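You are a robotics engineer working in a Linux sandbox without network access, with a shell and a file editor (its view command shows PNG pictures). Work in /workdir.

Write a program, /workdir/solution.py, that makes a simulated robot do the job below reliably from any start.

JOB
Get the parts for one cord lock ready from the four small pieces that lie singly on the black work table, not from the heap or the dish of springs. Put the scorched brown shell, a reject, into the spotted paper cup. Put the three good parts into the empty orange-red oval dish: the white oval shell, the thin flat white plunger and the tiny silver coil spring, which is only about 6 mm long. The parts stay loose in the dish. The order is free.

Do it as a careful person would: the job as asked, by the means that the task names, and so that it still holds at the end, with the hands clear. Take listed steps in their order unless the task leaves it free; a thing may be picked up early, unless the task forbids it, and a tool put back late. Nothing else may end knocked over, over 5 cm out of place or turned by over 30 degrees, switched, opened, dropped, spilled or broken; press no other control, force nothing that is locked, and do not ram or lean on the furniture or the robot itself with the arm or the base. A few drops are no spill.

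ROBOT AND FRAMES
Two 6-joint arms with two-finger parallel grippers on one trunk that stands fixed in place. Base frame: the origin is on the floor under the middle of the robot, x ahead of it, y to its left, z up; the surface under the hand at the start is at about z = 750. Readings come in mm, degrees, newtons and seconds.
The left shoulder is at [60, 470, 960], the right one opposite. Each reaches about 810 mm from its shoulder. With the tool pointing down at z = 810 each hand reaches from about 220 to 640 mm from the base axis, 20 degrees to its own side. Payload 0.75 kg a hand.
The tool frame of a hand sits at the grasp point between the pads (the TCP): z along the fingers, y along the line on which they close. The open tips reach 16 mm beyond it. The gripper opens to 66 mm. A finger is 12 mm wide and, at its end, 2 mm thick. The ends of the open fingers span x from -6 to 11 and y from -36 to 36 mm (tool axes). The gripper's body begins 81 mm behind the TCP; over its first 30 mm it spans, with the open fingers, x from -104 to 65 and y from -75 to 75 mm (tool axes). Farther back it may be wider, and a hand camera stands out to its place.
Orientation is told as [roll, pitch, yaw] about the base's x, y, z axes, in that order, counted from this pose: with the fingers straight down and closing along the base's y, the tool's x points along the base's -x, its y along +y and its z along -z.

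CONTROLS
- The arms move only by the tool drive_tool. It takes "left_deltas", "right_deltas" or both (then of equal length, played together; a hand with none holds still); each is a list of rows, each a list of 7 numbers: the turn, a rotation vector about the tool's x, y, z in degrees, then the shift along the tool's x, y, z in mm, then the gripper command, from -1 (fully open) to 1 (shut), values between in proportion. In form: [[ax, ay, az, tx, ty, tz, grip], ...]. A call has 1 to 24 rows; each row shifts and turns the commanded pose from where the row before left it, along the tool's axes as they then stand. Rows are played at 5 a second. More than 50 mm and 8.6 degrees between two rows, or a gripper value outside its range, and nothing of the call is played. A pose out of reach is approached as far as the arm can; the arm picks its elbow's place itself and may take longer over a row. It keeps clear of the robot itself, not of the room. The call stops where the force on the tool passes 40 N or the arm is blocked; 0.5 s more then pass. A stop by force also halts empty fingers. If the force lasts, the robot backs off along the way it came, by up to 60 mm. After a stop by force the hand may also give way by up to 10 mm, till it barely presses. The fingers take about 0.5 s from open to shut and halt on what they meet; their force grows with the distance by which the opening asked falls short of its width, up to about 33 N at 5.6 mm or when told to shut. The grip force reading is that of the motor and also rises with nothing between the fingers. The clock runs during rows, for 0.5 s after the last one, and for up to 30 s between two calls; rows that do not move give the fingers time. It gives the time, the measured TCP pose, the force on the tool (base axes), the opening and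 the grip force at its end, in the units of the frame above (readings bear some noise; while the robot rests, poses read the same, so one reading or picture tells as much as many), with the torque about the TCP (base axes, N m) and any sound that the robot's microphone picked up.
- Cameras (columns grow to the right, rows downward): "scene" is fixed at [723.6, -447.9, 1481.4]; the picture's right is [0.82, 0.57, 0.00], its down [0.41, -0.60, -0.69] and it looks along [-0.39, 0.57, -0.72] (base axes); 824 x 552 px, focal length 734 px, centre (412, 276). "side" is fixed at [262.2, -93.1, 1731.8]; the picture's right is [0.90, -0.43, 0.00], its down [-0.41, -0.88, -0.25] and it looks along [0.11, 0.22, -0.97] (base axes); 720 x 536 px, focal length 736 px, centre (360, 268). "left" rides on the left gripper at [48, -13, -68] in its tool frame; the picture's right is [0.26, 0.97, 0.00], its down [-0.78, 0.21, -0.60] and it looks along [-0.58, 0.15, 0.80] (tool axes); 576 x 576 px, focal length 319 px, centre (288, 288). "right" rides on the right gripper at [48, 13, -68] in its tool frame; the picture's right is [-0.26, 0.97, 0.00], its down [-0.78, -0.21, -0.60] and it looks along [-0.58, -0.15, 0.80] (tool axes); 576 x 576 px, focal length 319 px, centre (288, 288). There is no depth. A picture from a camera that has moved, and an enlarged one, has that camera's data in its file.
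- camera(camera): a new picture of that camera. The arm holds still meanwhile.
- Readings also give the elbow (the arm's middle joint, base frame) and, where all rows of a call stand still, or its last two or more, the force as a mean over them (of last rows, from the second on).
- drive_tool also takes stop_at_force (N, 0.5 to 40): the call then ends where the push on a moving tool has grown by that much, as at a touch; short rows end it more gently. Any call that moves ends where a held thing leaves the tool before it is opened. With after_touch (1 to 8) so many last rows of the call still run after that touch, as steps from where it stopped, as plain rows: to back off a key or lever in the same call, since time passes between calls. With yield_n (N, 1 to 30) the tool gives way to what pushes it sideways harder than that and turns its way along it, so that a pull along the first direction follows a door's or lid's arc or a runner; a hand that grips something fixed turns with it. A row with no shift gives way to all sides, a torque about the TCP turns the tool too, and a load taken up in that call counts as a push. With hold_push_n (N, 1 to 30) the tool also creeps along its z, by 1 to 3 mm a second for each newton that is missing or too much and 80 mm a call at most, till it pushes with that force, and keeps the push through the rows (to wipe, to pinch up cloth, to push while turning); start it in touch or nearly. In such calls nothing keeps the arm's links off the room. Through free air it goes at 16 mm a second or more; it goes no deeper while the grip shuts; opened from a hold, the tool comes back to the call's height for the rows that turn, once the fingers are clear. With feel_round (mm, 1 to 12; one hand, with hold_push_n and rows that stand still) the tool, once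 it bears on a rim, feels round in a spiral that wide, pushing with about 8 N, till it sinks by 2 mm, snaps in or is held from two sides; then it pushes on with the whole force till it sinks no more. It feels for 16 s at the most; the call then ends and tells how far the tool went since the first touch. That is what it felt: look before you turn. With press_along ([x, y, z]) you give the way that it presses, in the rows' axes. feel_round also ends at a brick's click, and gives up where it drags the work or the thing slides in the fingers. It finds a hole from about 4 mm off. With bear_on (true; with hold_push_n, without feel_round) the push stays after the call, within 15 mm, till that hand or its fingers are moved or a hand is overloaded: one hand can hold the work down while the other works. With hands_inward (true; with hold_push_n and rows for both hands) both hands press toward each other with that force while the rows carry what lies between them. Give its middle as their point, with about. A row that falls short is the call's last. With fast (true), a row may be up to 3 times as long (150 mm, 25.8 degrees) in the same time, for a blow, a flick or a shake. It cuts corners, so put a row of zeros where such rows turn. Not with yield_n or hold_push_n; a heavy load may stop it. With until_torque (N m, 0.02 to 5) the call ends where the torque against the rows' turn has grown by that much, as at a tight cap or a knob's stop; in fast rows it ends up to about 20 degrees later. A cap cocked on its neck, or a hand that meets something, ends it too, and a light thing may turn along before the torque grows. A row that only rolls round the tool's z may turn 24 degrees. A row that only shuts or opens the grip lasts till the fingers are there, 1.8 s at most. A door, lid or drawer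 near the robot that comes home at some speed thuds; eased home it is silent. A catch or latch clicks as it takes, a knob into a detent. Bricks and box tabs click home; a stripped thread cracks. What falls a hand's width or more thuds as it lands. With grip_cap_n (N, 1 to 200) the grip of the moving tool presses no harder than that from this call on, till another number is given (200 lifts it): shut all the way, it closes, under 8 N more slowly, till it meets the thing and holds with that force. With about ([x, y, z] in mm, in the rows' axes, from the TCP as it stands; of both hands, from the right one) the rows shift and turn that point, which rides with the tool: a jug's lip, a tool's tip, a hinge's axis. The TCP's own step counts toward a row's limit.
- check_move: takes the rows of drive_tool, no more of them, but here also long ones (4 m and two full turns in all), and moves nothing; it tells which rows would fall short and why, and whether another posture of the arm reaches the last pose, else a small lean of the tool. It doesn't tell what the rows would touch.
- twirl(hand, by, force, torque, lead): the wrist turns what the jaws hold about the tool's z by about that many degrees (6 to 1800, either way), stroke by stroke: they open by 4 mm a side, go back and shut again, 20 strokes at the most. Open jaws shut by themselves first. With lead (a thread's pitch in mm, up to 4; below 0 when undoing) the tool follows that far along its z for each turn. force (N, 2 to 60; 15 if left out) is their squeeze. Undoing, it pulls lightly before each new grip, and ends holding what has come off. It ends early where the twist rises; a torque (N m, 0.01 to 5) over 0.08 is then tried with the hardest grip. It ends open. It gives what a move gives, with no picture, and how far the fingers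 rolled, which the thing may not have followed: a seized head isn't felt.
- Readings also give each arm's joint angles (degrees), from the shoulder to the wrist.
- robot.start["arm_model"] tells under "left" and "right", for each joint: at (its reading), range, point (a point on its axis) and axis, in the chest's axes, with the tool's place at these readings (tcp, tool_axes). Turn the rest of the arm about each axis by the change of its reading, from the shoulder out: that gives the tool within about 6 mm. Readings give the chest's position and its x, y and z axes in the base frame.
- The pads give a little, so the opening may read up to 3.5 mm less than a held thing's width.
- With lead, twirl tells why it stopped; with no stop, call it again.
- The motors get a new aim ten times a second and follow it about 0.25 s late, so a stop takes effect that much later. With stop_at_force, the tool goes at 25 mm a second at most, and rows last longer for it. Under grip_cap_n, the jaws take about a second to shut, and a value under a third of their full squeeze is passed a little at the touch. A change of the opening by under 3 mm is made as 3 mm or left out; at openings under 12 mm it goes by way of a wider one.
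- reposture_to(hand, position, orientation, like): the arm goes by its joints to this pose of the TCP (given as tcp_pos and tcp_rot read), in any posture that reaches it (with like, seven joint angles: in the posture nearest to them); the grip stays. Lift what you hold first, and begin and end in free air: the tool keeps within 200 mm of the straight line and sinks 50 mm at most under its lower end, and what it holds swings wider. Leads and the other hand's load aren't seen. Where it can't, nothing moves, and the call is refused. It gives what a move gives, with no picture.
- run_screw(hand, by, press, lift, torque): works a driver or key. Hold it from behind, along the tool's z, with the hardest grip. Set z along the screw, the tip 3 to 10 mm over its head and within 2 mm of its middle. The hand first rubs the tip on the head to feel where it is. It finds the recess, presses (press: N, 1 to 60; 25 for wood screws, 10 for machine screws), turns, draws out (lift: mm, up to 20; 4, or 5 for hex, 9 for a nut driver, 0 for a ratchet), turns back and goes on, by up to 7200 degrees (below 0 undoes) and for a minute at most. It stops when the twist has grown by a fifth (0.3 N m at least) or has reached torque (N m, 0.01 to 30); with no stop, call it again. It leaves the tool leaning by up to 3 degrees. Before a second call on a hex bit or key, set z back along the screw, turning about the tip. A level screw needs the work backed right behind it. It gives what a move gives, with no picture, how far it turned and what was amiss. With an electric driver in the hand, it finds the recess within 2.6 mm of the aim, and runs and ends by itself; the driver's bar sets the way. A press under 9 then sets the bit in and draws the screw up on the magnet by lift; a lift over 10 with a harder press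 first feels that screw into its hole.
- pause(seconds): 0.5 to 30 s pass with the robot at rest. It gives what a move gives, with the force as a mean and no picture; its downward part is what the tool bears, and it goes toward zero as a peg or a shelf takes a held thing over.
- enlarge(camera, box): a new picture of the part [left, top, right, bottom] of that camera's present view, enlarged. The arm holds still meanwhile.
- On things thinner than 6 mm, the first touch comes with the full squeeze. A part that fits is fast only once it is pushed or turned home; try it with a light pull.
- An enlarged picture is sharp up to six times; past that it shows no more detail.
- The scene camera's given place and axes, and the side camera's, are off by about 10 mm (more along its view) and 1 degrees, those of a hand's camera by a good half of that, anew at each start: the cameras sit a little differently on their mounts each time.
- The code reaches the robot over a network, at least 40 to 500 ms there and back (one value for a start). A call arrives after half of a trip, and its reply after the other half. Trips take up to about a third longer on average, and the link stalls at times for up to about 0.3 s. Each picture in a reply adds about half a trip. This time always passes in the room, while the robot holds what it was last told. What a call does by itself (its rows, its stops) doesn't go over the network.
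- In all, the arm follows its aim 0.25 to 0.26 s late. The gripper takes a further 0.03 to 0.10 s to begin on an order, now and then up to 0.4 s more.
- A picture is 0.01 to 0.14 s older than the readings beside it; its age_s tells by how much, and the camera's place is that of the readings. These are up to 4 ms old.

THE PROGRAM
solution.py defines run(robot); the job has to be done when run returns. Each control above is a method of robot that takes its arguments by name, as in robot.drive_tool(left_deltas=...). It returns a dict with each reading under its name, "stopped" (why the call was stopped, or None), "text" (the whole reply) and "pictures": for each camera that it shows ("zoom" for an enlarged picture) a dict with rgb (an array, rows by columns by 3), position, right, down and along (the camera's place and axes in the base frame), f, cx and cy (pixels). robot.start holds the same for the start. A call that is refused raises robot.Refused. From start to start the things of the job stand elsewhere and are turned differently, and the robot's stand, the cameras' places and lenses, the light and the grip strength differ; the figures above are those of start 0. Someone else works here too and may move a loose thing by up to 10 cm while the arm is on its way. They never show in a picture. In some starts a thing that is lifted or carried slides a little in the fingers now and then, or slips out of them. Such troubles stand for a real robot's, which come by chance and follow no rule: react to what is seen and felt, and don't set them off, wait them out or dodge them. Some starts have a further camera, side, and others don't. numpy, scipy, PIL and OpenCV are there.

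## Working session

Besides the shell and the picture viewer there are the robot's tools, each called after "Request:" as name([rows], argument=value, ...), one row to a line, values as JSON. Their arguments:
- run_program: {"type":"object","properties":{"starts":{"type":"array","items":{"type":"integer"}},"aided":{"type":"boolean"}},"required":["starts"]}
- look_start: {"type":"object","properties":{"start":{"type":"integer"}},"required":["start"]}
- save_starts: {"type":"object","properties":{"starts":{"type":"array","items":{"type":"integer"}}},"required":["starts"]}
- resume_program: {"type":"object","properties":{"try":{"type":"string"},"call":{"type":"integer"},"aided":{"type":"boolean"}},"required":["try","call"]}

Start 0 reads:
time: 0.0
left_tcp_pos: [319.0, 154.6, 1031.8]
left_tcp_rot: [0.5, 0.3, -0.1]
left_force: [-0.3, -0.3, 0.1]
left_ft_torque: [0.03, 0.01, 0.0]
left_gripper_width: 66.1
left_finger_force: 0.2
left_joint angles: [50.6, 10.0, 0.0, 82.6, 0.0, 88.1, 50.5]
left_elbow: [129.9, 383.9, 1244.9]
right_tcp_pos: [335.6, -113.1, 1039.3]
right_tcp_rot: [-0.5, 0.4, 0.0]
right_force: [0.3, -0.1, 0.2]
right_ft_torque: [-0.05, 0.02, -0.01]
right_gripper_width: 66.1
right_finger_force: 0.0
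right_joint angles: [52.3, 18.9, 0.0, 68.4, 0.0, 93.4, 52.3]
right_elbow: [153.8, -348.9, 1225.1]
chest position: [0.0, -0.1, 960.1]
chest axes: [[1.0, 0.0, 0.0], [0.0, 1.0, 0.0], [0.0, 0.0, 1.0]]
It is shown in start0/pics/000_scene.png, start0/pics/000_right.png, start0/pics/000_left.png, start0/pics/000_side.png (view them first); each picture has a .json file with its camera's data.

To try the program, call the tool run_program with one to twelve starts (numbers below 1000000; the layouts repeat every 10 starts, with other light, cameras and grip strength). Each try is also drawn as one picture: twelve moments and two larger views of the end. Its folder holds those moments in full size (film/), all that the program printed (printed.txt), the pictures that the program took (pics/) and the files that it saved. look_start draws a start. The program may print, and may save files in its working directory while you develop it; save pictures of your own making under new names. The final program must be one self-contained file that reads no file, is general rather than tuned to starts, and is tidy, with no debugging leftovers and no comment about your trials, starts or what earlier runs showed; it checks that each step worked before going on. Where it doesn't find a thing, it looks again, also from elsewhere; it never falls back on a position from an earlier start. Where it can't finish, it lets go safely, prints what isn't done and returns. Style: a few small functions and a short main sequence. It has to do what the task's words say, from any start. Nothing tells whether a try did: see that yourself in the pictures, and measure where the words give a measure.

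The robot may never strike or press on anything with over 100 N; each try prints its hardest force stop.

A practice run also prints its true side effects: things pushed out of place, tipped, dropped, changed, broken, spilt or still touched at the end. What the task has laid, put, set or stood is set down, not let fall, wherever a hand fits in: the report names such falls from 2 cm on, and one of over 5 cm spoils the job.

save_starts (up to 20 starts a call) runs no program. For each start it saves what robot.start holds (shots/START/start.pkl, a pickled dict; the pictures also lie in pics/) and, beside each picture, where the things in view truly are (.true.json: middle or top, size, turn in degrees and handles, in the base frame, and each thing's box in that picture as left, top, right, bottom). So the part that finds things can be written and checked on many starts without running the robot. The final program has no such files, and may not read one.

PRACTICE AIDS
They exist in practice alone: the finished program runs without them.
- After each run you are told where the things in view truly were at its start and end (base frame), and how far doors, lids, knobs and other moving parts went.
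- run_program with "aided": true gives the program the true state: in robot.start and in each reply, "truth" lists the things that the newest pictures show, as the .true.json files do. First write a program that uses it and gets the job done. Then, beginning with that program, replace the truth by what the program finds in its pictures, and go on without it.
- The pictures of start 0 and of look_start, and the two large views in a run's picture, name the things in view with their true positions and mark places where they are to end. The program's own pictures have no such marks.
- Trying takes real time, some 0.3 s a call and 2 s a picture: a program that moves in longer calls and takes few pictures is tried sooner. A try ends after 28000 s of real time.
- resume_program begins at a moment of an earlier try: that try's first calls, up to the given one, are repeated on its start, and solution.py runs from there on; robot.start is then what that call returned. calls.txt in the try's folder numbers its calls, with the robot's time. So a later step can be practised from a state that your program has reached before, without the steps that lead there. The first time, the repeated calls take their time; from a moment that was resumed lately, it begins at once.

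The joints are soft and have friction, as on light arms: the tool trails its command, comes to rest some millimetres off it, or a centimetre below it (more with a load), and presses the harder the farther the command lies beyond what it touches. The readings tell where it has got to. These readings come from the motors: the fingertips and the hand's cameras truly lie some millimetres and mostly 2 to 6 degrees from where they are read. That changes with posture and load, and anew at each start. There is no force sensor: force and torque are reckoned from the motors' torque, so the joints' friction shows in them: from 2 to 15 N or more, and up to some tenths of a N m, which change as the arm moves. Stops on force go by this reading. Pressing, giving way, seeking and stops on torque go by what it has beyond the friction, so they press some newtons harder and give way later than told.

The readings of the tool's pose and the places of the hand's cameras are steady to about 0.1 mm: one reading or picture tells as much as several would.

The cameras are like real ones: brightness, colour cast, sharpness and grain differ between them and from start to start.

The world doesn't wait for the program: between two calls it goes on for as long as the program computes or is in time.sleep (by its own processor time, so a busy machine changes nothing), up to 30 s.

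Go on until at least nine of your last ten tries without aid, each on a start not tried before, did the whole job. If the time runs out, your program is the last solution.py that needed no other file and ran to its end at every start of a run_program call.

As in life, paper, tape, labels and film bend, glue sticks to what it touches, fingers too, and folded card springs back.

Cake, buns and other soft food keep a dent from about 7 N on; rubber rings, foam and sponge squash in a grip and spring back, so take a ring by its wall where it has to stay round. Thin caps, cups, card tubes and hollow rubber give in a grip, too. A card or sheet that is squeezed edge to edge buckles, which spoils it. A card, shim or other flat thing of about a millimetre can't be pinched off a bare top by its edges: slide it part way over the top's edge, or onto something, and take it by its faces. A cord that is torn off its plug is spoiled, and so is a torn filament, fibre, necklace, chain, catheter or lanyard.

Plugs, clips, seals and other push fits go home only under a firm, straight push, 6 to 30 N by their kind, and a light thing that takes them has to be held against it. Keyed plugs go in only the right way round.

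```bash
cd /workdir; ls -laR . | head -50; cat start0/pics/*.json; nproc; free -g; python3 -c "import cv2, scipy, numpy; print(cv2.__version__, scipy.__version__, numpy.__version__)"; pip list 2>/dev/null
```

```text
.:
total 16
drwxr-xr-x  4 agent agent 4096 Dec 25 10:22 .
drwxr-xr-x 22 root  root  4096 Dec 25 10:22 ..
drwxr-xr-x  2 agent agent 4096 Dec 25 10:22 pics
drwxr-xr-x  3 agent agent 4096 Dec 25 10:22 start0

./pics:
total 8
drwxr-xr-x 2 agent agent 4096 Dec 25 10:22 .
drwxr-xr-x 4 agent agent 4096 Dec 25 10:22 ..

./start0:
total 12
drwxr-xr-x 3 agent agent 4096 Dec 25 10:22 .
drwxr-xr-x 4 agent agent 4096 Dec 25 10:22 ..
drwxr-xr-x 2 agent agent 4096 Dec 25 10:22 pics

./start0/pics:
total 1888
drwxr-xr-x 2 agent agent   4096 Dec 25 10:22 .
drwxr-xr-x 3 agent agent   4096 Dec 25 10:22 ..
-rw-r--r-- 1 agent agent    194 Jan  1  1970 000_left.json
-rw-r--r-- 1 agent agent 465816 Jan  1  1970 000_left.png
-rw-r--r-- 1 agent agent    197 Jan  1  1970 000_right.json
-rw-r--r-- 1 agent agent 420361 Jan  1  1970 000_right.png
-rw-r--r-- 1 agent agent    195 Jan  1  1970 000_scene.json
-rw-r--r-- 1 agent agent 503009 Jan  1  1970 000_scene.png
-rw-r--r-- 1 agent agent    196 Jan  1  1970 000_side.json
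-rw-r--r-- 1 agent agent 515328 Jan  1  1970 000_side.png
{"position": [272.7, 140.8, 1099.6], "right": [-0.254, 0.9672, 0.0112], "down": [0.7801, 0.198, 0.5935], "along": [0.5718, 0.1595, -0.8047], "f": 319.2, "cx": 288.0, "cy": 288.0, "age_s": 0.032}{"position": [288.7, -99.7, 1106.9], "right": [0.2564, 0.9666, -0.0093], "down": [0.7797, -0.2011, 0.593], "along": [0.5713, -0.1593, -0.8051], "f": 319.2, "cx": 288.0, "cy": 288.0, "age_s": 0.046}{"position": [723.6, -447.9, 1481.4], "right": [0.825, 0.5651, 0.0], "down": [0.4087, -0.5967, -0.6906], "along": [-0.3903, 0.5697, -0.7233], "f": 733.9, "cx": 412.0, "cy": 276.0, "age_s": 0.081}{"position": [262.2, -93.1, 1731.8], "right": [0.9045, -0.4265, 0.0], "down": [-0.4133, -0.8766, -0.2464], "along": [0.1051, 0.2228, -0.9692], "f": 736.3, "cx": 360.0, "cy": 268.0, "age_s": 0.081}2
               total        used        free      shared  buff/cache   available
Mem:               3           0           3           0           0           3
Swap:              0           0           0
4.12.0 1.16.1 2.3.5
```

View /workdir/start0/pics/000_scene.png

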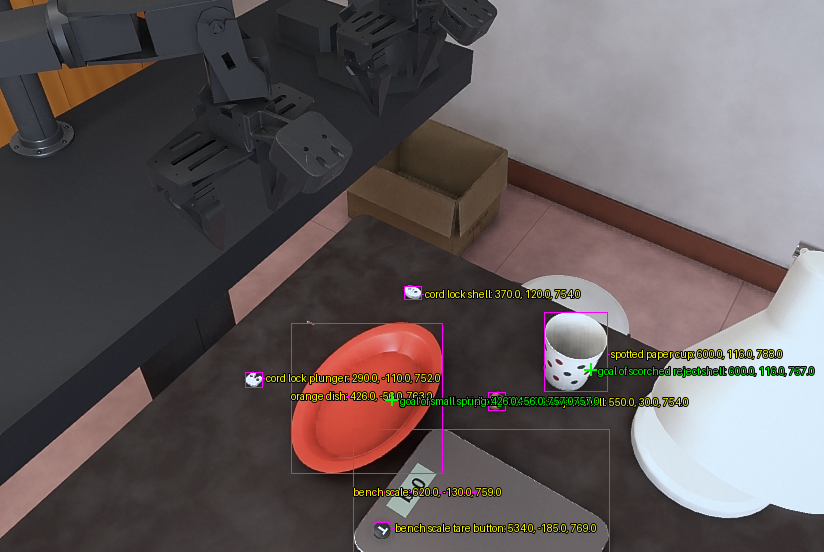

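View /workdir/start0/pics/000_right.png

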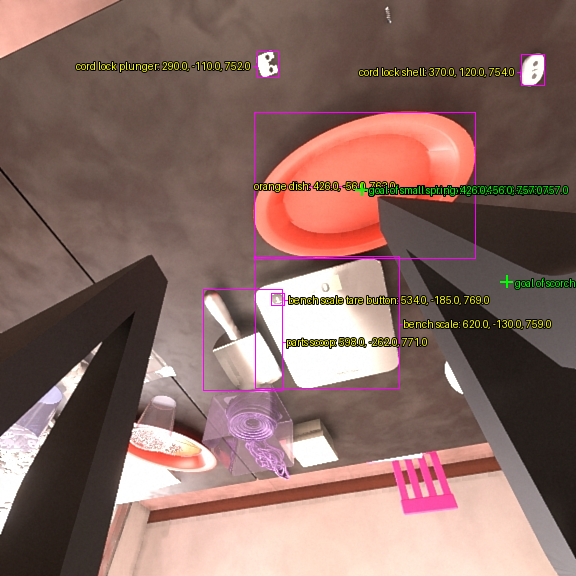

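View /workdir/start0/pics/000_left.png

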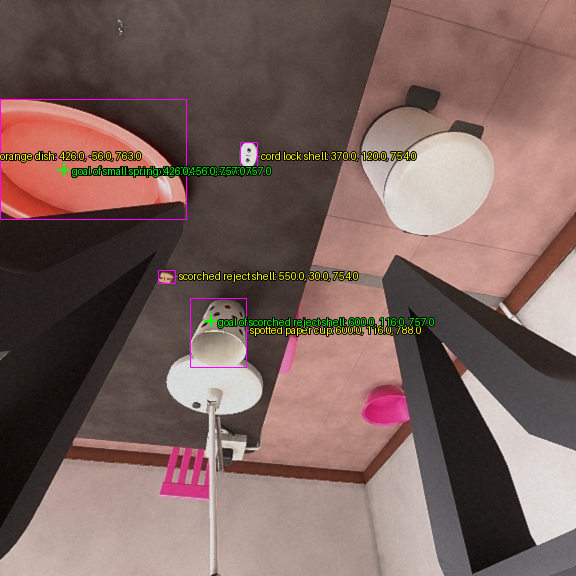

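View /workdir/start0/pics/000_side.png

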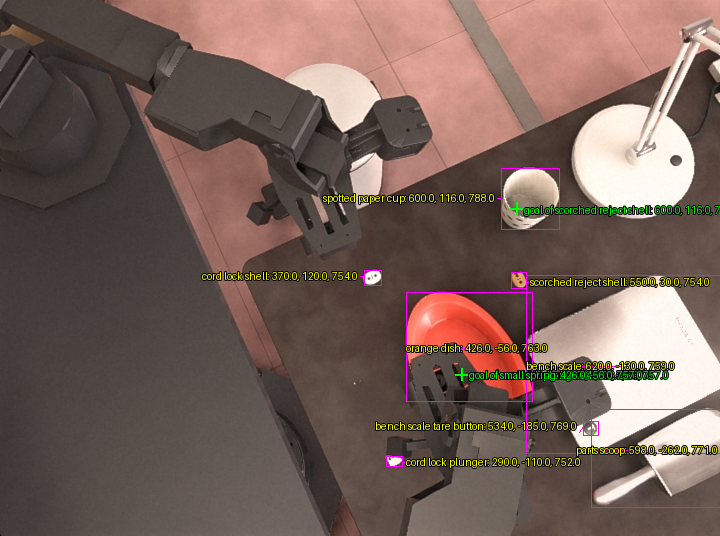

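Request:
save_starts(starts=[0,1,2,3,4,5,6,7,8,9,10,11,12,13,14,15,16,17,18,19])

```text
shots/0: start.pkl, pics/000_scene.true.json, pics/000_right.true.json, pics/000_left.true.json, pics/000_side.true.json
shots/1: start.pkl, pics/000_scene.true.json, pics/000_right.true.json, pics/000_left.true.json, pics/000_side.true.json
shots/2: start.pkl, pics/000_scene.true.json, pics/000_right.true.json, pics/000_left.true.json, pics/000_side.true.json
shots/3: start.pkl, pics/000_scene.true.json, pics/000_right.true.json, pics/000_left.true.json, pics/000_side.true.json
shots/4: start.pkl, pics/000_scene.true.json, pics/000_right.true.json, pics/000_left.true.json, pics/000_side.true.json
shots/5: start.pkl, pics/000_scene.true.json, pics/000_right.true.json, pics/000_left.true.json, pics/000_side.true.json
shots/6: start.pkl, pics/000_scene.true.json, pics/000_right.true.json, pics/000_left.true.json, pics/000_side.true.json
shots/7: start.pkl, pics/000_scene.true.json, pics/000_right.true.json, pics/000_left.true.json, pics/000_side.true.json
shots/8: start.pkl, pics/000_scene.true.json, pics/000_right.true.json, pics/000_left.true.json, pics/000_side.true.json
shots/9: start.pkl, pics/000_scene.true.json, pics/000_right.true.json, pics/000_left.true.json, pics/000_side.true.json
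shots/10: start.pkl, pics/000_scene.true.json, pics/000_right.true.json, pics/000_left.true.json, pics/000_side.true.json
shots/11: start.pkl, pics/000_scene.true.json, pics/000_right.true.json, pics/000_left.true.json, pics/000_side.true.json
shots/12: start.pkl, pics/000_scene.true.json, pics/000_right.true.json, pics/000_left.true.json, pics/000_side.true.json
shots/13: start.pkl, pics/000_scene.true.json, pics/000_right.true.json, pics/000_left.true.json, pics/000_side.true.json
shots/14: start.pkl, pics/000_scene.true.json, pics/000_right.true.json, pics/000_left.true.json, pics/000_side.true.json
shots/15: start.pkl, pics/000_scene.true.json, pics/000_right.true.json, pics/000_left.true.json, pics/000_side.true.json
shots/16: start.pkl, pics/000_scene.true.json, pics/000_right.true.json, pics/000_left.true.json, pics/000_side.true.json
shots/17: start.pkl, pics/000_scene.true.json, pics/000_right.true.json, pics/000_left.true.json, pics/000_side.true.json
shots/18: start.pkl, pics/000_scene.true.json, pics/000_right.true.json, pics/000_left.true.json, pics/000_side.true.json
shots/19: start.pkl, pics/000_scene.true.json, pics/000_right.true.json, pics/000_left.true.json, pics/000_side.true.json
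```

```bash
cd /workdir; ls shots/0 shots/0/pics; cat shots/0/pics/*.true.json; python3 -c "
import pickle
d=pickle.load(open('shots/0/start.pkl','rb'))
for k,v in d.items():
    if k=='pictures':
        for c,p in v.items(): print(c,{a:(b if a!='rgb' else b.shape) for a,b in p.items()})
    else: print(k,repr(v))
"
```

```text
shots/0:
pics
start.pkl

shots/0/pics:
000_left.json
000_left.png
000_left.true.json
000_right.json
000_right.png
000_right.true.json
000_scene.json
000_scene.png
000_scene.true.json
000_side.json
000_side.png
000_side.true.json
{"time_s": 0.0, "things": [{"name": "scorched reject shell", "centre": [550.0, 30.0, 754.0], "size": [23.0, 7.0, 17.0], "yaw": 90.0, "tilt": 90, "foot_top_z": [750.0, 757.0], "box": [158, 270, 175, 283]}, {"name": "spotted paper cup", "centre": [600.0, 116.0, 788.0], "size": [72.0, 70.0, 75.0], "yaw": -15.0, "tilt": 0, "foot_top_z": [750.0, 825.0], "box": [190, 298, 246, 367]}, {"name": "cord lock shell", "centre": [370.0, 120.0, 754.0], "size": [24.0, 7.0, 17.0], "yaw": 180.0, "tilt": 90, "foot_top_z": [750.0, 757.0], "box": [240, 142, 257, 167]}, {"name": "orange dish", "centre": [426.0, -56.0, 763.0], "size": [234.0, 138.0, 27.0], "yaw": -89.0, "tilt": 0, "foot_top_z": [750.0, 777.0], "box": [0, 99, 186, 219]}, {"name": "cord lock plunger", "centre": [290.0, -110.0, 752.0], "size": [16.0, 3.0, 16.0], "yaw": 0.0, "tilt": 90, "foot_top_z": [750.0, 753.0]}, {"name": "bench scale tare button", "centre": [534.0, -185.0, 769.0], "handles": [[534.0, -185.0, 771.0]], "moves": "slides", "axis": [0.0, 0.0, -1.0], "now": -0.0, "shut_open": [0.0, 2.0]}, {"name": "bench scale", "centre": [620.0, -130.0, 759.0], "size": [170.0, 220.0, 18.0], "yaw": -90.0, "tilt": 0, "foot_top_z": [750.0, 768.0]}, {"name": "parts scoop", "centre":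 [598.0, -262.0, 771.0], "size": [219.0, 75.0, 41.0], "yaw": 180.0, "tilt": 0, "foot_top_z": [750.0, 791.0], "handles": [[533.0, -263.0, 775.0]]}]}{"time_s": 0.0, "things": [{"name": "scorched reject shell", "centre": [550.0, 30.0, 754.0], "size": [23.0, 7.0, 17.0], "yaw": 90.0, "tilt": 90, "foot_top_z": [750.0, 757.0]}, {"name": "spotted paper cup", "centre": [600.0, 116.0, 788.0], "size": [72.0, 70.0, 75.0], "yaw": -15.0, "tilt": 0, "foot_top_z": [750.0, 825.0]}, {"name": "cord lock shell", "centre": [370.0, 120.0, 754.0], "size": [24.0, 7.0, 17.0], "yaw": 180.0, "tilt": 90, "foot_top_z": [750.0, 757.0], "box": [521, 54, 544, 85]}, {"name": "orange dish", "centre": [426.0, -56.0, 763.0], "size": [234.0, 138.0, 27.0], "yaw": -89.0, "tilt": 0, "foot_top_z": [750.0, 777.0], "box": [254, 112, 475, 258]}, {"name": "cord lock plunger", "centre": [290.0, -110.0, 752.0], "size": [16.0, 3.0, 16.0], "yaw": 0.0, "tilt": 90, "foot_top_z": [750.0, 753.0], "box": [257, 51, 278, 77]}, {"name": "bench scale tare button", "centre": [534.0, -185.0, 769.0], "handles": [[534.0, -185.0, 771.0]], "moves": "slides", "axis": [0.0, 0.0, -1.0], "now": -0.0, "shut_open": [0.0, 2.0], "box": [271, 293, 284, 305]}, {"name": "bench scale", "centre": [620.0, -130.0, 759.0], "size": [170.0, 220.0, 18.0], "yaw": -90.0, "tilt": 0, "foot_top_z": [750.0, 768.0], "box": [255, 256, 399, 388]}, {"name": "parts scoop", "centre": [598.0, -262.0, 771.0], "size": [219.0, 75.0, 41.0], "yaw": 180.0, "tilt": 0, "foot_top_z": [750.0, 791.0], "handles": [[533.0, -263.0, 775.0]], "box": [203, 289, 282, 390]}]}{"time_s": 0.0, "things": [{"name": "scorched reject shell", "centre": [550.0, 30.0, 754.0], "size": [23.0, 7.0, 17.0], "yaw": 90.0, "tilt": 90, "foot_top_z": [750.0, 757.0], "box": [488, 392, 505, 410]}, {"name":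 "spotted paper cup", "centre": [600.0, 116.0, 788.0], "size": [72.0, 70.0, 75.0], "yaw": -15.0, "tilt": 0, "foot_top_z": [750.0, 825.0], "box": [544, 312, 607, 391]}, {"name": "cord lock shell", "centre": [370.0, 120.0, 754.0], "size": [24.0, 7.0, 17.0], "yaw": 180.0, "tilt": 90, "foot_top_z": [750.0, 757.0], "box": [404, 286, 421, 299]}, {"name": "orange dish", "centre": [426.0, -56.0, 763.0], "size": [234.0, 138.0, 27.0], "yaw": -89.0, "tilt": 0, "foot_top_z": [750.0, 777.0], "box": [291, 323, 442, 473]}, {"name": "cord lock plunger", "centre": [290.0, -110.0, 752.0], "size": [16.0, 3.0, 16.0], "yaw": 0.0, "tilt": 90, "foot_top_z": [750.0, 753.0], "box": [245, 372, 262, 387]}, {"name": "bench scale tare button", "centre": [534.0, -185.0, 769.0], "handles": [[534.0, -185.0, 771.0]], "moves": "slides", "axis": [0.0, 0.0, -1.0], "now": -0.0, "shut_open": [0.0, 2.0], "box": [373, 522, 391, 539]}, {"name": "bench scale", "centre": [620.0, -130.0, 759.0], "size": [170.0, 220.0, 18.0], "yaw": -90.0, "tilt": 0, "foot_top_z": [750.0, 768.0], "box": [353, 429, 609, 552]}, {"name": "parts scoop", "centre": [598.0, -262.0, 771.0], "size": [219.0, 75.0, 41.0], "yaw": 180.0, "tilt": 0, "foot_top_z": [750.0, 791.0], "handles": [[533.0, -263.0, 775.0]]}]}{"time_s": 0.0, "things": [{"name": "scorched reject shell", "centre": [550.0, 30.0, 754.0], "size": [23.0, 7.0, 17.0], "yaw": 90.0, "tilt": 90, "foot_top_z": [750.0, 757.0], "box": [511, 272, 526, 288]}, {"name": "spotted paper cup", "centre": [600.0, 116.0, 788.0], "size": [72.0, 70.0, 75.0], "yaw": -15.0, "tilt": 0, "foot_top_z": [750.0, 825.0], "box": [501, 168, 559, 229]}, {"name": "cord lock shell", "centre": [370.0, 120.0, 754.0], "size": [24.0, 7.0, 17.0], "yaw": 180.0, "tilt": 90, "foot_top_z": [750.0, 757.0], "box": [364, 270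, 381, 285]}, {"name": "orange dish", "centre": [426.0, -56.0, 763.0], "size": [234.0, 138.0, 27.0], "yaw": -89.0, "tilt": 0, "foot_top_z": [750.0, 777.0], "box": [406, 292, 532, 401]}, {"name": "cord lock plunger", "centre": [290.0, -110.0, 752.0], "size": [16.0, 3.0, 16.0], "yaw": 0.0, "tilt": 90, "foot_top_z": [750.0, 753.0], "box": [386, 456, 402, 466]}, {"name": "bench scale tare button", "centre": [534.0, -185.0, 769.0], "handles": [[534.0, -185.0, 771.0]], "moves": "slides", "axis": [0.0, 0.0, -1.0], "now": -0.0, "shut_open": [0.0, 2.0], "box": [583, 421, 598, 435]}, {"name": "bench scale", "centre": [620.0, -130.0, 759.0], "size": [170.0, 220.0, 18.0], "yaw": -90.0, "tilt": 0, "foot_top_z": [750.0, 768.0], "box": [526, 275, 720, 453]}, {"name": "parts scoop", "centre": [598.0, -262.0, 771.0], "size": [219.0, 75.0, 41.0], "yaw": 180.0, "tilt": 0, "foot_top_z": [750.0, 791.0], "handles": [[533.0, -263.0, 775.0]], "box": [591, 409, 720, 507]}]}stopped None
text 'time: 0.0\nleft_tcp_pos: [319.0, 154.6, 1031.8]\nleft_tcp_rot: [0.5, 0.3, -0.1]\nleft_force: [-0.3, -0.3, 0.1]\nleft_ft_torque: [0.03, 0.01, 0.0]\nleft_gripper_width: 66.1\nleft_finger_force: 0.2\nleft_joint angles: [50.6, 10.0, 0.0, 82.6, 0.0, 88.1, 50.5]\nleft_elbow: [129.9, 383.9, 1244.9]\nright_tcp_pos: [335.6, -113.1, 1039.3]\nright_tcp_rot: [-0.5, 0.4, 0.0]\nright_force: [0.3, -0.1, 0.2]\nright_ft_torque: [-0.05, 0.02, -0.01]\nright_gripper_width: 66.1\nright_finger_force: 0.0\nright_joint angles: [52.3, 18.9, 0.0, 68.4, 0.0, 93.4, 52.3]\nright_elbow: [153.8, -348.9, 1225.1]\nchest position: [0.0, -0.1, 960.1]\nchest axes: [[1.0, 0.0, 0.0], [0.0, 1.0, 0.0], [0.0, 0.0, 1.0]]'
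time 0.0
left_tcp_pos [319.0, 154.6, 1031.8]
left_tcp_rot [0.5, 0.3, -0.1]
left_force [-0.3, -0.3, 0.1]
left_ft_torque [0.03, 0.01, 0.0]
left_gripper_width 66.1
left_finger_force 0.2
left_joint angles [50.6, 10.0, 0.0, 82.6, 0.0, 88.1, 50.5]
left_elbow [129.9, 383.9, 1244.9]
right_tcp_pos [335.6, -113.1, 1039.3]
right_tcp_rot [-0.5, 0.4, 0.0]
right_force [0.3, -0.1, 0.2]
right_ft_torque [-0.05, 0.02, -0.01]
right_gripper_width 66.1
right_finger_force 0.0
right_joint angles [52.3, 18.9, 0.0, 68.4, 0.0, 93.4, 52.3]
right_elbow [153.8, -348.9, 1225.1]
chest position [0.0, -0.1, 960.1]
chest axes [[1.0, 0.0, 0.0], [0.0, 1.0, 0.0], [0.0, 0.0, 1.0]]
scene {'position': array([ 723.6, -447.9, 1481.4]), 'right': array([0.825 , 0.5651, 0.    ]), 'down': array([ 0.4087, -0.5967, -0.6906]), 'along': array([-0.3903,  0.5697, -0.7233]), 'f': 733.9, 'cx': 412.0, 'cy': 276.0, 'age_s': 0.081, 'rgb': (552, 824, 3)}
right {'position': array([ 288.7,  -99.7, 1106.9]), 'right': array([ 0.2564,  0.9666, -0.0093]), 'down': array([ 0.7797, -0.2011,  0.593 ]), 'along': array([ 0.5713, -0.1593, -0.8051]), 'f': 319.2, 'cx': 288.0, 'cy': 288.0, 'age_s': 0.046, 'rgb': (576, 576, 3)}
left {'position': array([ 272.7,  140.8, 1099.6]), 'right': array([-0.254 ,  0.9672,  0.0112]), 'down': array([0.7801, 0.198 , 0.5935]), 'along': array([ 0.5718,  0.1595, -0.8047]), 'f': 319.2, 'cx': 288.0, 'cy': 288.0, 'age_s': 0.032, 'rgb': (576, 576, 3)}
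side {'position': array([ 262.2,  -93.1, 1731.8]), 'right': array([ 0.9045, -0.4265,  0.    ]), 'down': array([-0.4133, -0.8766, -0.2464]), 'along': array([ 0.1051,  0.2228, -0.9692]), 'f': 736.3, 'cx': 360.0, 'cy': 268.0, 'age_s': 0.081, 'rgb': (536, 720, 3)}
arm_model {'left': {'at': [50.61, 9.99, 0.0, 82.6, -0.05, 88.06, 50.49], 'range': [[-175.0, 175.0], [-104.0, 70.0], [0.0, 0.0], [2.0, 178.0], [-175.0, 175.0], [-105.0, 126.0], [-175.0, 175.0]], 'point': [[60.0, 470.0, -48.0], [60.0, 470.0, 0.0], [60.0, 470.0, 0.0], [130.2, 384.5, 285.1], [257.0, 230.0, 276.1], [320.4, 152.8, 271.6], [319.7, 153.8, 166.8]], 'axis': [[0.0, 0.0, -1.0], [0.7728, 0.6346, 0.0], [0.0, 0.0, 0.0], [0.7728, 0.6346, 0.0], [-0.634, 0.7721, 0.0452], [0.7729, 0.6346, 0.0008], [0.0065, -0.0092, 0.9999]], 'slides': [False, False, False, False, False, False, False], 'tcp': [319.2, 154.7, 71.8], 'tool_axes': [[-1.0, 0.0013, 0.0058], [0.0013, 1.0, 0.0092], [-0.0058, 0.0092, -0.9999]]}, 'right': {'at': [52.34, 18.88, 0.0, 68.37, 0.01, 93.39, 52.26], 'range': [[-175.0, 175.0], [-104.0, 70.0], [0.0, 0.0], [2.0, 178.0], [-175.0, 175.0], [-105.0, 126.0], [-175.0, 175.0]], 'point': [[60.0, -470.0, -48.1], [60.0, -470.0, 0.0], [60.0, -470.0, 0.0], [153.7, -348.6, 264.6], [275.8, -190.4, 274.2], [336.8, -111.3, 279.0], [336.1, -112.2, 174.3]], 'axis': [[0.0, 0.0, 1.0], [-0.7916, 0.611, 0.0], [0.0, 0.0, 0.0], [-0.7916, 0.611, 0.0], [0.6103, 0.7907, 0.048], [-0.7916, 0.611, 0.0002], [-0.0069, -0.0086, -0.9999]], 'slides': [False, False, False, False, False, False, False], 'tcp': [335.5, -113.1, 79.3], 'tool_axes': [[-1.0, -0.0005, 0.0061], [-0.0005, 1.0, -0.0086], [-0.0061, -0.0086, -0.9999]]}}
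```

```bash
cd /workdir; cat > summ.py <<'E'
import pickle, json, glob, numpy as np, cv2
for s in range(20):
    d=pickle.load(open(f'shots/{s}/start.pkl','rb'))
    T={}
    for f in glob.glob(f'shots/{s}/pics/*.true.json'):
        for t in json.load(open(f))['things']: T[t['name']]=t
    print('==',s,list(d['pictures']),d['left_tcp_pos'],d['left_tcp_rot'],d['right_tcp_pos'],d['chest position'], d['pictures']['scene']['position'], [ (p['f'],p['rgb'].shape[:2]) for p in d['pictures'].values()])
    for n,t in T.items():
        if 'button' in n: continue
        print('   ',n,t['centre'],t.get('size'),t.get('yaw'),t.get('tilt'),t.get('foot_top_z'))
E
python3 summ.py
cat > mont.py <<'E'
import pickle, numpy as np, cv2,sys
for cam in ['scene','left','right','side']:
  for g in range(2):
    ims=[]
    for s in range(g*10,g*10+10):
        d=pickle.load(open(f'shots/{s}/start.pkl','rb'))
        if cam in d['pictures']:
            im=d['pictures'][cam]['rgb'][:,:,::-1]
            im=cv2.resize(im,(620,415) if cam in('scene','side') else (480,480),interpolation=cv2.INTER_AREA).copy()
            cv2.putText(im,str(s),(5,25),0,0.9,(0,255,255),2)
            ims.append(im)
    n=3 if cam in('scene','side') else 4
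    while len(ims)%n: ims.append(ims[0]*0)
    cv2.imwrite(f'pics/m_{cam}_{g}.png',np.vstack([np.hstack(ims[i:i+n]) for i in range(0,len(ims),n)]))
E
python3 mont.py
```

```text
== 0 ['scene', 'right', 'left', 'side'] [319.0, 154.6, 1031.8] [0.5, 0.3, -0.1] [335.6, -113.1, 1039.3] [0.0, -0.1, 960.1] [ 723.6 -447.9 1481.4] [(733.9, (552, 824)), (319.2, (576, 576)), (319.2, (576, 576)), (736.3, (536, 720))]
    scorched reject shell [550.0, 30.0, 754.0] [23.0, 7.0, 17.0] 90.0 90 [750.0, 757.0]
    spotted paper cup [600.0, 116.0, 788.0] [72.0, 70.0, 75.0] -15.0 0 [750.0, 825.0]
    cord lock shell [370.0, 120.0, 754.0] [24.0, 7.0, 17.0] 180.0 90 [750.0, 757.0]
    orange dish [426.0, -56.0, 763.0] [234.0, 138.0, 27.0] -89.0 0 [750.0, 777.0]
    cord lock plunger [290.0, -110.0, 752.0] [16.0, 3.0, 16.0] 0.0 90 [750.0, 753.0]
    bench scale [620.0, -130.0, 759.0] [170.0, 220.0, 18.0] -90.0 0 [750.0, 768.0]
    parts scoop [598.0, -262.0, 771.0] [219.0, 75.0, 41.0] 180.0 0 [750.0, 791.0]
== 1 ['scene', 'right', 'left', 'side'] [347.4, 233.6, 1054.7] [0.4, 0.4, 0.0] [282.3, -63.9, 1084.4] [-0.0, 0.0, 960.0] [ 279.2  692.3 1378.9] [(758.3, (552, 824)), (319.2, (576, 576)), (319.2, (576, 576)), (670.7, (536, 720))]
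    scorched reject shell [500.0, 80.0, 754.0] [23.0, 7.0, 17.0] 90.0 90 [750.0, 757.0]
    spotted paper cup [436.0, 232.0, 788.0] [72.0, 70.0, 75.0] 27.0 0 [750.0, 825.0]
    cord lock shell [320.0, 170.0, 754.0] [24.0, 7.0, 17.0] -180.0 90 [750.0, 757.0]
    orange dish [338.0, -74.0, 763.0] [234.0, 138.0, 27.0] 82.0 0 [750.0, 777.0]
    cord lock plunger [240.0, -60.0, 752.0] [16.0, 3.0, 16.0] 0.0 90 [750.0, 753.0]
    bench scale [570.0, -80.0, 759.0] [170.0, 220.0, 18.0] -90.0 0 [750.0, 768.0]
    parts scoop [548.0, -212.0, 771.0] [219.0, 75.0, 41.0] -180.0 0 [750.0, 791.0]
== 2 ['scene', 'right', 'left', 'side'] [324.9, 263.8, 1108.5] [0.3, 0.4, 0.0] [353.2, -20.6, 1009.5] [-0.2, -0.1, 960.0] [ 764.9  -47.4 1512.2] [(716.5, (552, 824)), (319.2, (576, 576)), (319.2, (576, 576)), (614.4, (536, 720))]
    scorched reject shell [500.0, 130.0, 754.0] [23.0, 7.0, 17.0] 90.0 90 [750.0, 757.0]
    spotted paper cup [429.0, 149.0, 788.0] [72.0, 70.0, 75.0] -114.0 0 [750.0, 825.0]
    cord lock shell [320.0, 220.0, 754.0] [24.0, 7.0, 17.0] 180.0 90 [750.0, 757.0]
    orange dish [327.0, -42.0, 763.0] [234.0, 138.0, 27.0] 91.0 0 [750.0, 777.0]
    cord lock plunger [240.0, -10.0, 752.0] [16.0, 3.0, 16.0] 0.0 90 [750.0, 753.0]
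    bench scale [570.0, -30.0, 759.0] [170.0, 220.0, 18.0] -90.0 0 [750.0, 768.0]
    parts scoop [548.0, -162.0, 771.0] [219.0, 75.0, 41.0] 180.0 0 [750.0, 791.0]
    work lamp [730.0, 111.0, 978.0] [170.0, 374.0, 456.0] 0.0 0 [750.0, 1206.0]
    spring stock bag [522.0, -345.0, 761.0] None None None None
== 3 ['scene', 'right', 'left', 'side'] [363.9, 207.2, 1057.5] [0.4, 0.4, 0.0] [336.0, -110.7, 1011.1] [-0.0, 0.0, 959.9] [ 792.5 -452.9 1352.8] [(731.8, (552, 824)), (319.2, (576, 576)), (319.2, (576, 576)), (646.5, (536, 720))]
    scorched reject shell [500.0, 80.0, 754.0] [23.0, 7.0, 17.0] 90.0 90 [750.0, 757.0]
    spotted paper cup [579.0, 196.0, 788.0] [72.0, 70.0, 75.0] -172.0 0 [750.0, 825.0]
    cord lock shell [320.0, 170.0, 754.0] [24.0, 7.0, 17.0] 180.0 90 [750.0, 757.0]
    orange dish [380.0, -20.0, 763.0] [234.0, 138.0, 27.0] 90.0 0 [750.0, 777.0]
    cord lock plunger [240.0, -60.0, 752.0] [16.0, 3.0, 16.0] 0.0 90 [750.0, 753.0]
    bench scale [570.0, -80.0, 759.0] [170.0, 220.0, 18.0] -90.0 0 [750.0, 768.0]
    parts scoop [548.0, -212.0, 771.0] [219.0, 75.0, 41.0] 180.0 0 [750.0, 791.0]
    work lamp [730.0, 61.0, 978.0] [170.0, 374.0, 456.0] 0.0 0 [750.0, 1206.0]
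    spring stock bag [522.0, -395.0, 761.0] None None None None
== 4 ['scene', 'right', 'left', 'side'] [379.1, 260.1, 1044.2] [0.2, 0.5, 0.0] [353.5, -22.1, 1008.8] [0.0, 0.0, 959.9] [-220.4  415.4 1430.8] [(758.3, (552, 824)), (319.2, (576, 576)), (319.2, (576, 576)), (560.3, (536, 720))]
    scorched reject shell [550.0, 130.0, 754.0] [23.0, 7.0, 17.0] 90.0 90 [750.0, 757.0]
    spotted paper cup [612.0, 272.0, 788.0] [72.0, 70.0, 75.0] 82.0 0 [750.0, 825.0]
    cord lock shell [370.0, 220.0, 754.0] [24.0, 7.0, 17.0] 180.0 90 [750.0, 757.0]
    orange dish [430.0, 30.0, 763.0] [234.0, 138.0, 27.0] 90.0 0 [750.0, 777.0]
    cord lock plunger [290.0, -10.0, 752.0] [16.0, 3.0, 16.0] 0.0 90 [750.0, 753.0]
    bench scale [620.0, -30.0, 759.0] [170.0, 220.0, 18.0] -90.0 0 [750.0, 768.0]
    parts scoop [598.0, -162.0, 771.0] [219.0, 75.0, 41.0] 180.0 0 [750.0, 791.0]
== 5 ['scene', 'right', 'left', 'side'] [311.4, 279.7, 1098.7] [0.4, 0.5, 0.0] [290.2, -3.8, 1046.2] [0.1, -0.1, 960.1] [ 831.  -191.3 1444. ] [(753.0, (552, 824)), (319.2, (576, 576)), (319.2, (576, 576)), (561.3, (536, 720))]
    scorched reject shell [500.0, 130.0, 754.0] [23.0, 7.0, 17.0] 90.0 90 [750.0, 757.0]
    spotted paper cup [544.0, 250.0, 788.0] [72.0, 70.0, 75.0] 152.0 0 [750.0, 825.0]
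    cord lock shell [320.0, 220.0, 754.0] [24.0, 7.0, 17.0] -180.0 90 [750.0, 757.0]
    orange dish [364.0, 36.0, 763.0] [234.0, 138.0, 27.0] 90.0 0 [750.0, 777.0]
    cord lock plunger [240.0, -10.0, 752.0] [16.0, 3.0, 16.0] 0.0 90 [750.0, 753.0]
    bench scale [570.0, -30.0, 759.0] [170.0, 220.0, 18.0] -90.0 0 [750.0, 768.0]
    parts scoop [548.0, -162.0, 771.0] [219.0, 75.0, 41.0] -180.0 0 [750.0, 791.0]
== 6 ['scene', 'right', 'left', 'side'] [344.4, 237.8, 1083.2] [0.5, 0.5, 0.0] [350.5, -48.9, 1009.5] [-0.1, 0.1, 959.9] [ 859.5  154.5 1461.2] [(650.5, (552, 824)), (319.2, (576, 576)), (319.2, (576, 576)), (621.2, (536, 720))]
    scorched reject shell [500.0, 80.0, 754.0] [23.0, 7.0, 17.0] 90.0 90 [750.0, 757.0]
    spotted paper cup [524.0, 179.0, 788.0] [72.0, 70.0, 75.0] 141.0 0 [750.0, 825.0]
    cord lock shell [320.0, 170.0, 754.0] [24.0, 7.0, 17.0] 180.0 90 [750.0, 757.0]
    orange dish [380.0, -20.0, 763.0] [234.0, 138.0, 27.0] 90.0 0 [750.0, 777.0]
    cord lock plunger [240.0, -60.0, 752.0] [16.0, 3.0, 16.0] 0.0 90 [750.0, 753.0]
    bench scale [570.0, -80.0, 759.0] [170.0, 220.0, 18.0] -90.0 0 [750.0, 768.0]
    parts scoop [548.0, -212.0, 771.0] [219.0, 75.0, 41.0] 180.0 0 [750.0, 791.0]
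    work lamp [730.0, 61.0, 978.0] [170.0, 374.0, 456.0] 0.0 0 [750.0, 1206.0]
== 7 ['scene', 'right', 'left', 'side'] [261.6, 126.8, 1098.8] [0.5, 0.4, 0.0] [317.9, -156.4, 1059.0] [-0.1, -0.1, 960.0] [ 793.3 -489.4 1343.7] [(689.0, (552, 824)), (319.2, (576, 576)), (319.2, (576, 576)), (568.8, (536, 720))]
    scorched reject shell [550.0, 30.0, 754.0] [23.0, 7.0, 17.0] 90.0 90 [750.0, 757.0]
    spotted paper cup [591.0, 124.0, 788.0] [72.0, 70.0, 75.0] 31.0 0 [750.0, 825.0]
    cord lock shell [370.0, 120.0, 754.0] [24.0, 7.0, 17.0] 180.0 90 [750.0, 757.0]
    orange dish [430.0, -70.0, 763.0] [234.0, 138.0, 27.0] 90.0 0 [750.0, 777.0]
    cord lock plunger [290.0, -110.0, 752.0] [16.0, 3.0, 16.0] 0.0 90 [750.0, 753.0]
    bench scale [620.0, -130.0, 759.0] [170.0, 220.0, 18.0] -90.0 0 [750.0, 768.0]
    parts scoop [598.0, -262.0, 771.0] [219.0, 75.0, 41.0] 180.0 0 [750.0, 791.0]
== 8 ['scene', 'right', 'left', 'side'] [372.4, 283.2, 1072.3] [0.3, 0.6, -0.1] [285.1, -55.6, 1077.5] [-0.1, -0.0, 960.1] [ 789.5 -244.4 1461.9] [(739.7, (552, 824)), (319.2, (576, 576)), (319.2, (576, 576)), (721.2, (536, 720))]
    scorched reject shell [500.0, 80.0, 754.0] [23.0, 7.0, 17.0] 90.0 90 [750.0, 757.0]
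    spotted paper cup [537.0, 211.0, 788.0] [72.0, 70.0, 75.0] -54.0 0 [750.0, 825.0]
    cord lock shell [320.0, 170.0, 754.0] [24.0, 7.0, 17.0] -180.0 90 [750.0, 757.0]
    orange dish [343.0, -5.0, 763.0] [234.0, 138.0, 27.0] 86.0 0 [750.0, 777.0]
    cord lock plunger [240.0, -60.0, 752.0] [16.0, 3.0, 16.0] 0.0 90 [750.0, 753.0]
    bench scale [570.0, -80.0, 759.0] [170.0, 220.0, 18.0] -90.0 0 [750.0, 768.0]
    parts scoop [548.0, -212.0, 771.0] [219.0, 75.0, 41.0] -180.0 0 [750.0, 791.0]
== 9 ['scene', 'right', 'left', 'side'] [332.1, 123.2, 1011.1] [0.6, 0.4, -0.1] [337.6, -105.3, 1034.3] [-0.1, 0.2, 960.1] [ 824.8 -339.  1487.2] [(733.5, (552, 824)), (319.2, (576, 576)), (319.2, (576, 576)), (736.3, (536, 720))]
    scorched reject shell [550.0, 30.0, 754.0] [23.0, 7.0, 17.0] 90.0 90 [750.0, 757.0]
    spotted paper cup [617.0, 42.0, 788.0] [72.0, 70.0, 75.0] -177.0 0 [750.0, 825.0]
    cord lock shell [370.0, 120.0, 754.0] [24.0, 7.0, 17.0] 180.0 90 [750.0, 757.0]
    orange dish [430.0, -70.0, 763.0] [234.0, 138.0, 27.0] 90.0 0 [750.0, 777.0]
    cord lock plunger [290.0, -110.0, 752.0] [16.0, 3.0, 16.0] 0.0 90 [750.0, 753.0]
    bench scale [620.0, -130.0, 759.0] [170.0, 220.0, 18.0] -90.0 0 [750.0, 768.0]
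    parts scoop [598.0, -262.0, 771.0] [219.0, 75.0, 41.0] 180.0 0 [750.0, 791.0]
== 10 ['scene', 'right', 'left', 'side'] [273.3, 98.4, 1065.4] [0.6, 0.3, 0.0] [272.8, -98.3, 1077.6] [0.1, -0.1, 960.2] [ 658.5 -621.8 1328.3] [(704.5, (552, 824)), (319.2, (576, 576)), (319.2, (576, 576)), (568.2, (536, 720))]
    scorched reject shell [550.0, 30.0, 754.0] [23.0, 7.0, 17.0] 90.0 90 [750.0, 757.0]
    spotted paper cup [600.0, 116.0, 788.0] [72.0, 70.0, 75.0] -15.0 0 [750.0, 825.0]
    cord lock shell [370.0, 120.0, 754.0] [24.0, 7.0, 17.0] -180.0 90 [750.0, 757.0]
    orange dish [426.0, -56.0, 763.0] [234.0, 138.0, 27.0] -89.0 0 [750.0, 777.0]
    cord lock plunger [290.0, -110.0, 752.0] [16.0, 3.0, 16.0] 0.0 90 [750.0, 753.0]
== 11 ['scene', 'right', 'left', 'side'] [276.6, 222.3, 1142.0] [0.4, 0.3, 0.0] [287.8, -36.0, 1073.4] [0.0, -0.1, 959.9] [ 754.   508.8 1319. ] [(743.7, (552, 824)), (319.2, (576, 576)), (319.2, (576, 576)), (736.3, (536, 720))]
    scorched reject shell [500.0, 80.0, 754.0] [23.0, 7.0, 17.0] 90.0 90 [750.0, 757.0]
    spotted paper cup [436.0, 232.0, 788.0] [72.0, 70.0, 75.0] 27.0 0 [750.0, 825.0]
    cord lock shell [320.0, 170.0, 754.0] [24.0, 7.0, 17.0] 180.0 90 [750.0, 757.0]
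    orange dish [338.0, -74.0, 763.0] [234.0, 138.0, 27.0] 82.0 0 [750.0, 777.0]
    cord lock plunger [240.0, -60.0, 752.0] [16.0, 3.0, 16.0] 0.0 90 [750.0, 753.0]
    bench scale [570.0, -80.0, 759.0] [170.0, 220.0, 18.0] -90.0 0 [750.0, 768.0]
    parts scoop [548.0, -212.0, 771.0] [219.0, 75.0, 41.0] 180.0 0 [750.0, 791.0]
== 12 ['scene', 'right', 'left', 'side'] [277.4, 220.6, 1142.4] [0.3, 0.3, 0.0] [345.2, -79.6, 1031.5] [-0.1, -0.1, 959.9] [ 313.3  688.8 1351.7] [(742.2, (552, 824)), (319.2, (576, 576)), (319.2, (576, 576)), (736.3, (536, 720))]
    scorched reject shell [500.0, 130.0, 754.0] [23.0, 7.0, 17.0] 90.0 90 [750.0, 757.0]
    spotted paper cup [429.0, 149.0, 788.0] [72.0, 70.0, 75.0] -114.0 0 [750.0, 825.0]
    cord lock shell [320.0, 220.0, 754.0] [24.0, 7.0, 17.0] 180.0 90 [750.0, 757.0]
    orange dish [327.0, -42.0, 763.0] [234.0, 138.0, 27.0] 91.0 0 [750.0, 777.0]
    cord lock plunger [240.0, -10.0, 752.0] [16.0, 3.0, 16.0] 0.0 90 [750.0, 753.0]
    parts scoop [548.0, -162.0, 771.0] [219.0, 75.0, 41.0] 180.0 0 [750.0, 791.0]
    bench scale [570.0, -30.0, 759.0] [170.0, 220.0, 18.0] -90.0 0 [750.0, 768.0]
    spring stock bag [522.0, -345.0, 761.0] None None None None
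== 13 ['scene', 'right', 'left', 'side'] [356.6, 218.9, 1067.4] [0.4, 0.4, 0.0] [286.3, -45.7, 1081.3] [-0.1, 0.0, 959.9] [ 734.8 -286.6 1536.7] [(758.3, (552, 824)), (319.2, (576, 576)), (319.2, (576, 576)), (736.3, (536, 720))]
    scorched reject shell [500.0, 80.0, 754.0] [23.0, 7.0, 17.0] 90.0 90 [750.0, 757.0]
    spotted paper cup [579.0, 196.0, 788.0] [72.0, 70.0, 75.0] -172.0 0 [750.0, 825.0]
    cord lock shell [320.0, 170.0, 754.0] [24.0, 7.0, 17.0] 180.0 90 [750.0, 757.0]
    orange dish [380.0, -20.0, 763.0] [234.0, 138.0, 27.0] 90.0 0 [750.0, 777.0]
    cord lock plunger [240.0, -60.0, 752.0] [16.0, 3.0, 16.0] 0.0 90 [750.0, 753.0]
    bench scale [570.0, -80.0, 759.0] [170.0, 220.0, 18.0] -90.0 0 [750.0, 768.0]
    work lamp [730.0, 61.0, 978.0] [170.0, 374.0, 456.0] 0.0 0 [750.0, 1206.0]
== 14 ['scene', 'right', 'left', 'side'] [312.1, 278.5, 1108.4] [0.2, 0.5, 0.0] [288.6, -29.3, 1038.9] [-0.0, -0.0, 959.9] [ 524.2 -554.3 1364.1] [(671.9, (552, 824)), (319.2, (576, 576)), (319.2, (576, 576)), (736.3, (536, 720))]
    scorched reject shell [550.0, 130.0, 754.0] [23.0, 7.0, 17.0] 90.0 90 [750.0, 757.0]
    spotted paper cup [612.0, 272.0, 788.0] [72.0, 70.0, 75.0] 82.0 0 [750.0, 825.0]
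    cord lock shell [370.0, 220.0, 754.0] [24.0, 7.0, 17.0] -180.0 90 [750.0, 757.0]
    orange dish [430.0, 30.0, 763.0] [234.0, 138.0, 27.0] 90.0 0 [750.0, 777.0]
    cord lock plunger [290.0, -10.0, 752.0] [16.0, 3.0, 16.0] 0.0 90 [750.0, 753.0]
    bench scale [620.0, -30.0, 759.0] [170.0, 220.0, 18.0] -90.0 0 [750.0, 768.0]
    parts scoop [598.0, -162.0, 771.0] [219.0, 75.0, 41.0] -180.0 0 [750.0, 791.0]
== 15 ['scene', 'right', 'left', 'side'] [356.1, 351.2, 1138.5] [0.2, 0.5, 0.1] [286.1, -48.6, 1051.1] [0.0, -0.2, 960.0] [ 314.1  816.4 1324.3] [(758.3, (552, 824)), (319.2, (576, 576)), (319.2, (576, 576)), (624.3, (536, 720))]
    scorched reject shell [500.0, 130.0, 754.0] [23.0, 7.0, 17.0] 90.0 90 [750.0, 757.0]
    spotted paper cup [544.0, 250.0, 788.0] [72.0, 70.0, 75.0] 152.0 0 [750.0, 825.0]
    cord lock shell [320.0, 220.0, 754.0] [24.0, 7.0, 17.0] 180.0 90 [750.0, 757.0]
    orange dish [364.0, 36.0, 763.0] [234.0, 138.0, 27.0] 90.0 0 [750.0, 777.0]
    cord lock plunger [240.0, -10.0, 752.0] [16.0, 3.0, 16.0] 0.0 90 [750.0, 753.0]
    bench scale [570.0, -30.0, 759.0] [170.0, 220.0, 18.0] -90.0 0 [750.0, 768.0]
    parts scoop [548.0, -162.0, 771.0] [219.0, 75.0, 41.0] 180.0 0 [750.0, 791.0]
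== 16 ['scene', 'right', 'left', 'side'] [355.3, 221.8, 1073.6] [0.5, 0.5, 0.0] [279.0, -78.6, 1081.3] [-0.2, -0.0, 960.0] [ 835.  -230.9 1425.1] [(724.3, (552, 824)), (319.2, (576, 576)), (319.2, (576, 576)), (573.4, (536, 720))]
    scorched reject shell [500.0, 80.0, 754.0] [23.0, 7.0, 17.0] 90.0 90 [750.0, 757.0]
    spotted paper cup [524.0, 179.0, 788.0] [72.0, 70.0, 75.0] 141.0 0 [750.0, 825.0]
    cord lock shell [320.0, 170.0, 754.0] [24.0, 7.0, 17.0] 180.0 90 [750.0, 757.0]
    orange dish [380.0, -20.0, 763.0] [234.0, 138.0, 27.0] 90.0 0 [750.0, 777.0]
    cord lock plunger [240.0, -60.0, 752.0] [16.0, 3.0, 16.0] 0.0 90 [750.0, 753.0]
    bench scale [570.0, -80.0, 759.0] [170.0, 220.0, 18.0] -90.0 0 [750.0, 768.0]
    parts scoop [548.0, -212.0, 771.0] [219.0, 75.0, 41.0] 180.0 0 [750.0, 791.0]
    work lamp [730.0, 61.0, 978.0] [170.0, 374.0, 456.0] 0.0 0 [750.0, 1206.0]
== 17 ['scene', 'right', 'left', 'side'] [269.1, 109.1, 1074.5] [0.6, 0.3, -0.1] [318.8, -154.3, 1069.4] [0.0, -0.0, 960.0] [ 820.5  -66.  1569.6] [(658.7, (552, 824)), (319.2, (576, 576)), (319.2, (576, 576)), (736.3, (536, 720))]
    scorched reject shell [550.0, 30.0, 754.0] [23.0, 7.0, 17.0] 90.0 90 [750.0, 757.0]
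    spotted paper cup [591.0, 124.0, 788.0] [72.0, 70.0, 75.0] 31.0 0 [750.0, 825.0]
    cord lock shell [370.0, 120.0, 754.0] [24.0, 7.0, 17.0] 180.0 90 [750.0, 757.0]
    orange dish [430.0, -70.0, 763.0] [234.0, 138.0, 27.0] 90.0 0 [750.0, 777.0]
    cord lock plunger [290.0, -110.0, 752.0] [16.0, 3.0, 16.0] 0.0 90 [750.0, 753.0]
    bench scale [620.0, -130.0, 759.0] [170.0, 220.0, 18.0] -90.0 0 [750.0, 768.0]
    parts scoop [598.0, -262.0, 771.0] [219.0, 75.0, 41.0] 180.0 0 [750.0, 791.0]
== 18 ['scene', 'right', 'left', 'side'] [366.0, 262.4, 1080.7] [0.3, 0.6, -0.1] [341.4, -94.2, 1043.5] [-0.1, -0.2, 959.9] [ 736.6  398.7 1508.2] [(639.8, (552, 824)), (319.2, (576, 576)), (319.2, (576, 576)), (736.3, (536, 720))]
    scorched reject shell [500.0, 80.0, 754.0] [23.0, 7.0, 17.0] 90.0 90 [750.0, 757.0]
    spotted paper cup [537.0, 211.0, 788.0] [72.0, 70.0, 75.0] -54.0 0 [750.0, 825.0]
    cord lock shell [320.0, 170.0, 754.0] [24.0, 7.0, 17.0] 180.0 90 [750.0, 757.0]
    orange dish [343.0, -5.0, 763.0] [234.0, 138.0, 27.0] 86.0 0 [750.0, 777.0]
    cord lock plunger [240.0, -60.0, 752.0] [16.0, 3.0, 16.0] 0.0 90 [750.0, 753.0]
    bench scale [570.0, -80.0, 759.0] [170.0, 220.0, 18.0] -90.0 0 [750.0, 768.0]
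    parts scoop [548.0, -212.0, 771.0] [219.0, 75.0, 41.0] 180.0 0 [750.0, 791.0]
    spring stock bag [522.0, -395.0, 761.0] None None None None
== 19 ['scene', 'right', 'left', 'side'] [378.0, 178.9, 1011.4] [0.5, 0.5, -0.1] [336.8, -107.8, 1011.1] [0.1, 0.1, 960.0] [ 646.8 -467.4 1499.9] [(758.3, (552, 824)), (319.2, (576, 576)), (319.2, (576, 576)), (633.9, (536, 720))]
    scorched reject shell [550.0, 30.0, 754.0] [23.0, 7.0, 17.0] 90.0 90 [750.0, 757.0]
    spotted paper cup [617.0, 42.0, 788.0] [72.0, 70.0, 75.0] -177.0 0 [750.0, 825.0]
    cord lock shell [370.0, 120.0, 754.0] [24.0, 7.0, 17.0] 180.0 90 [750.0, 757.0]
    orange dish [430.0, -70.0, 763.0] [234.0, 138.0, 27.0] 90.0 0 [750.0, 777.0]
    cord lock plunger [290.0, -110.0, 752.0] [16.0, 3.0, 16.0] 0.0 90 [750.0, 753.0]
    bench scale [620.0, -130.0, 759.0] [170.0, 220.0, 18.0] -90.0 0 [750.0, 768.0]
    parts scoop [598.0, -262.0, 771.0] [219.0, 75.0, 41.0] 180.0 0 [750.0, 791.0]
    work lamp [780.0, 11.0, 978.0] [170.0, 374.0, 456.0] 0.0 0 [750.0, 1206.0]
```

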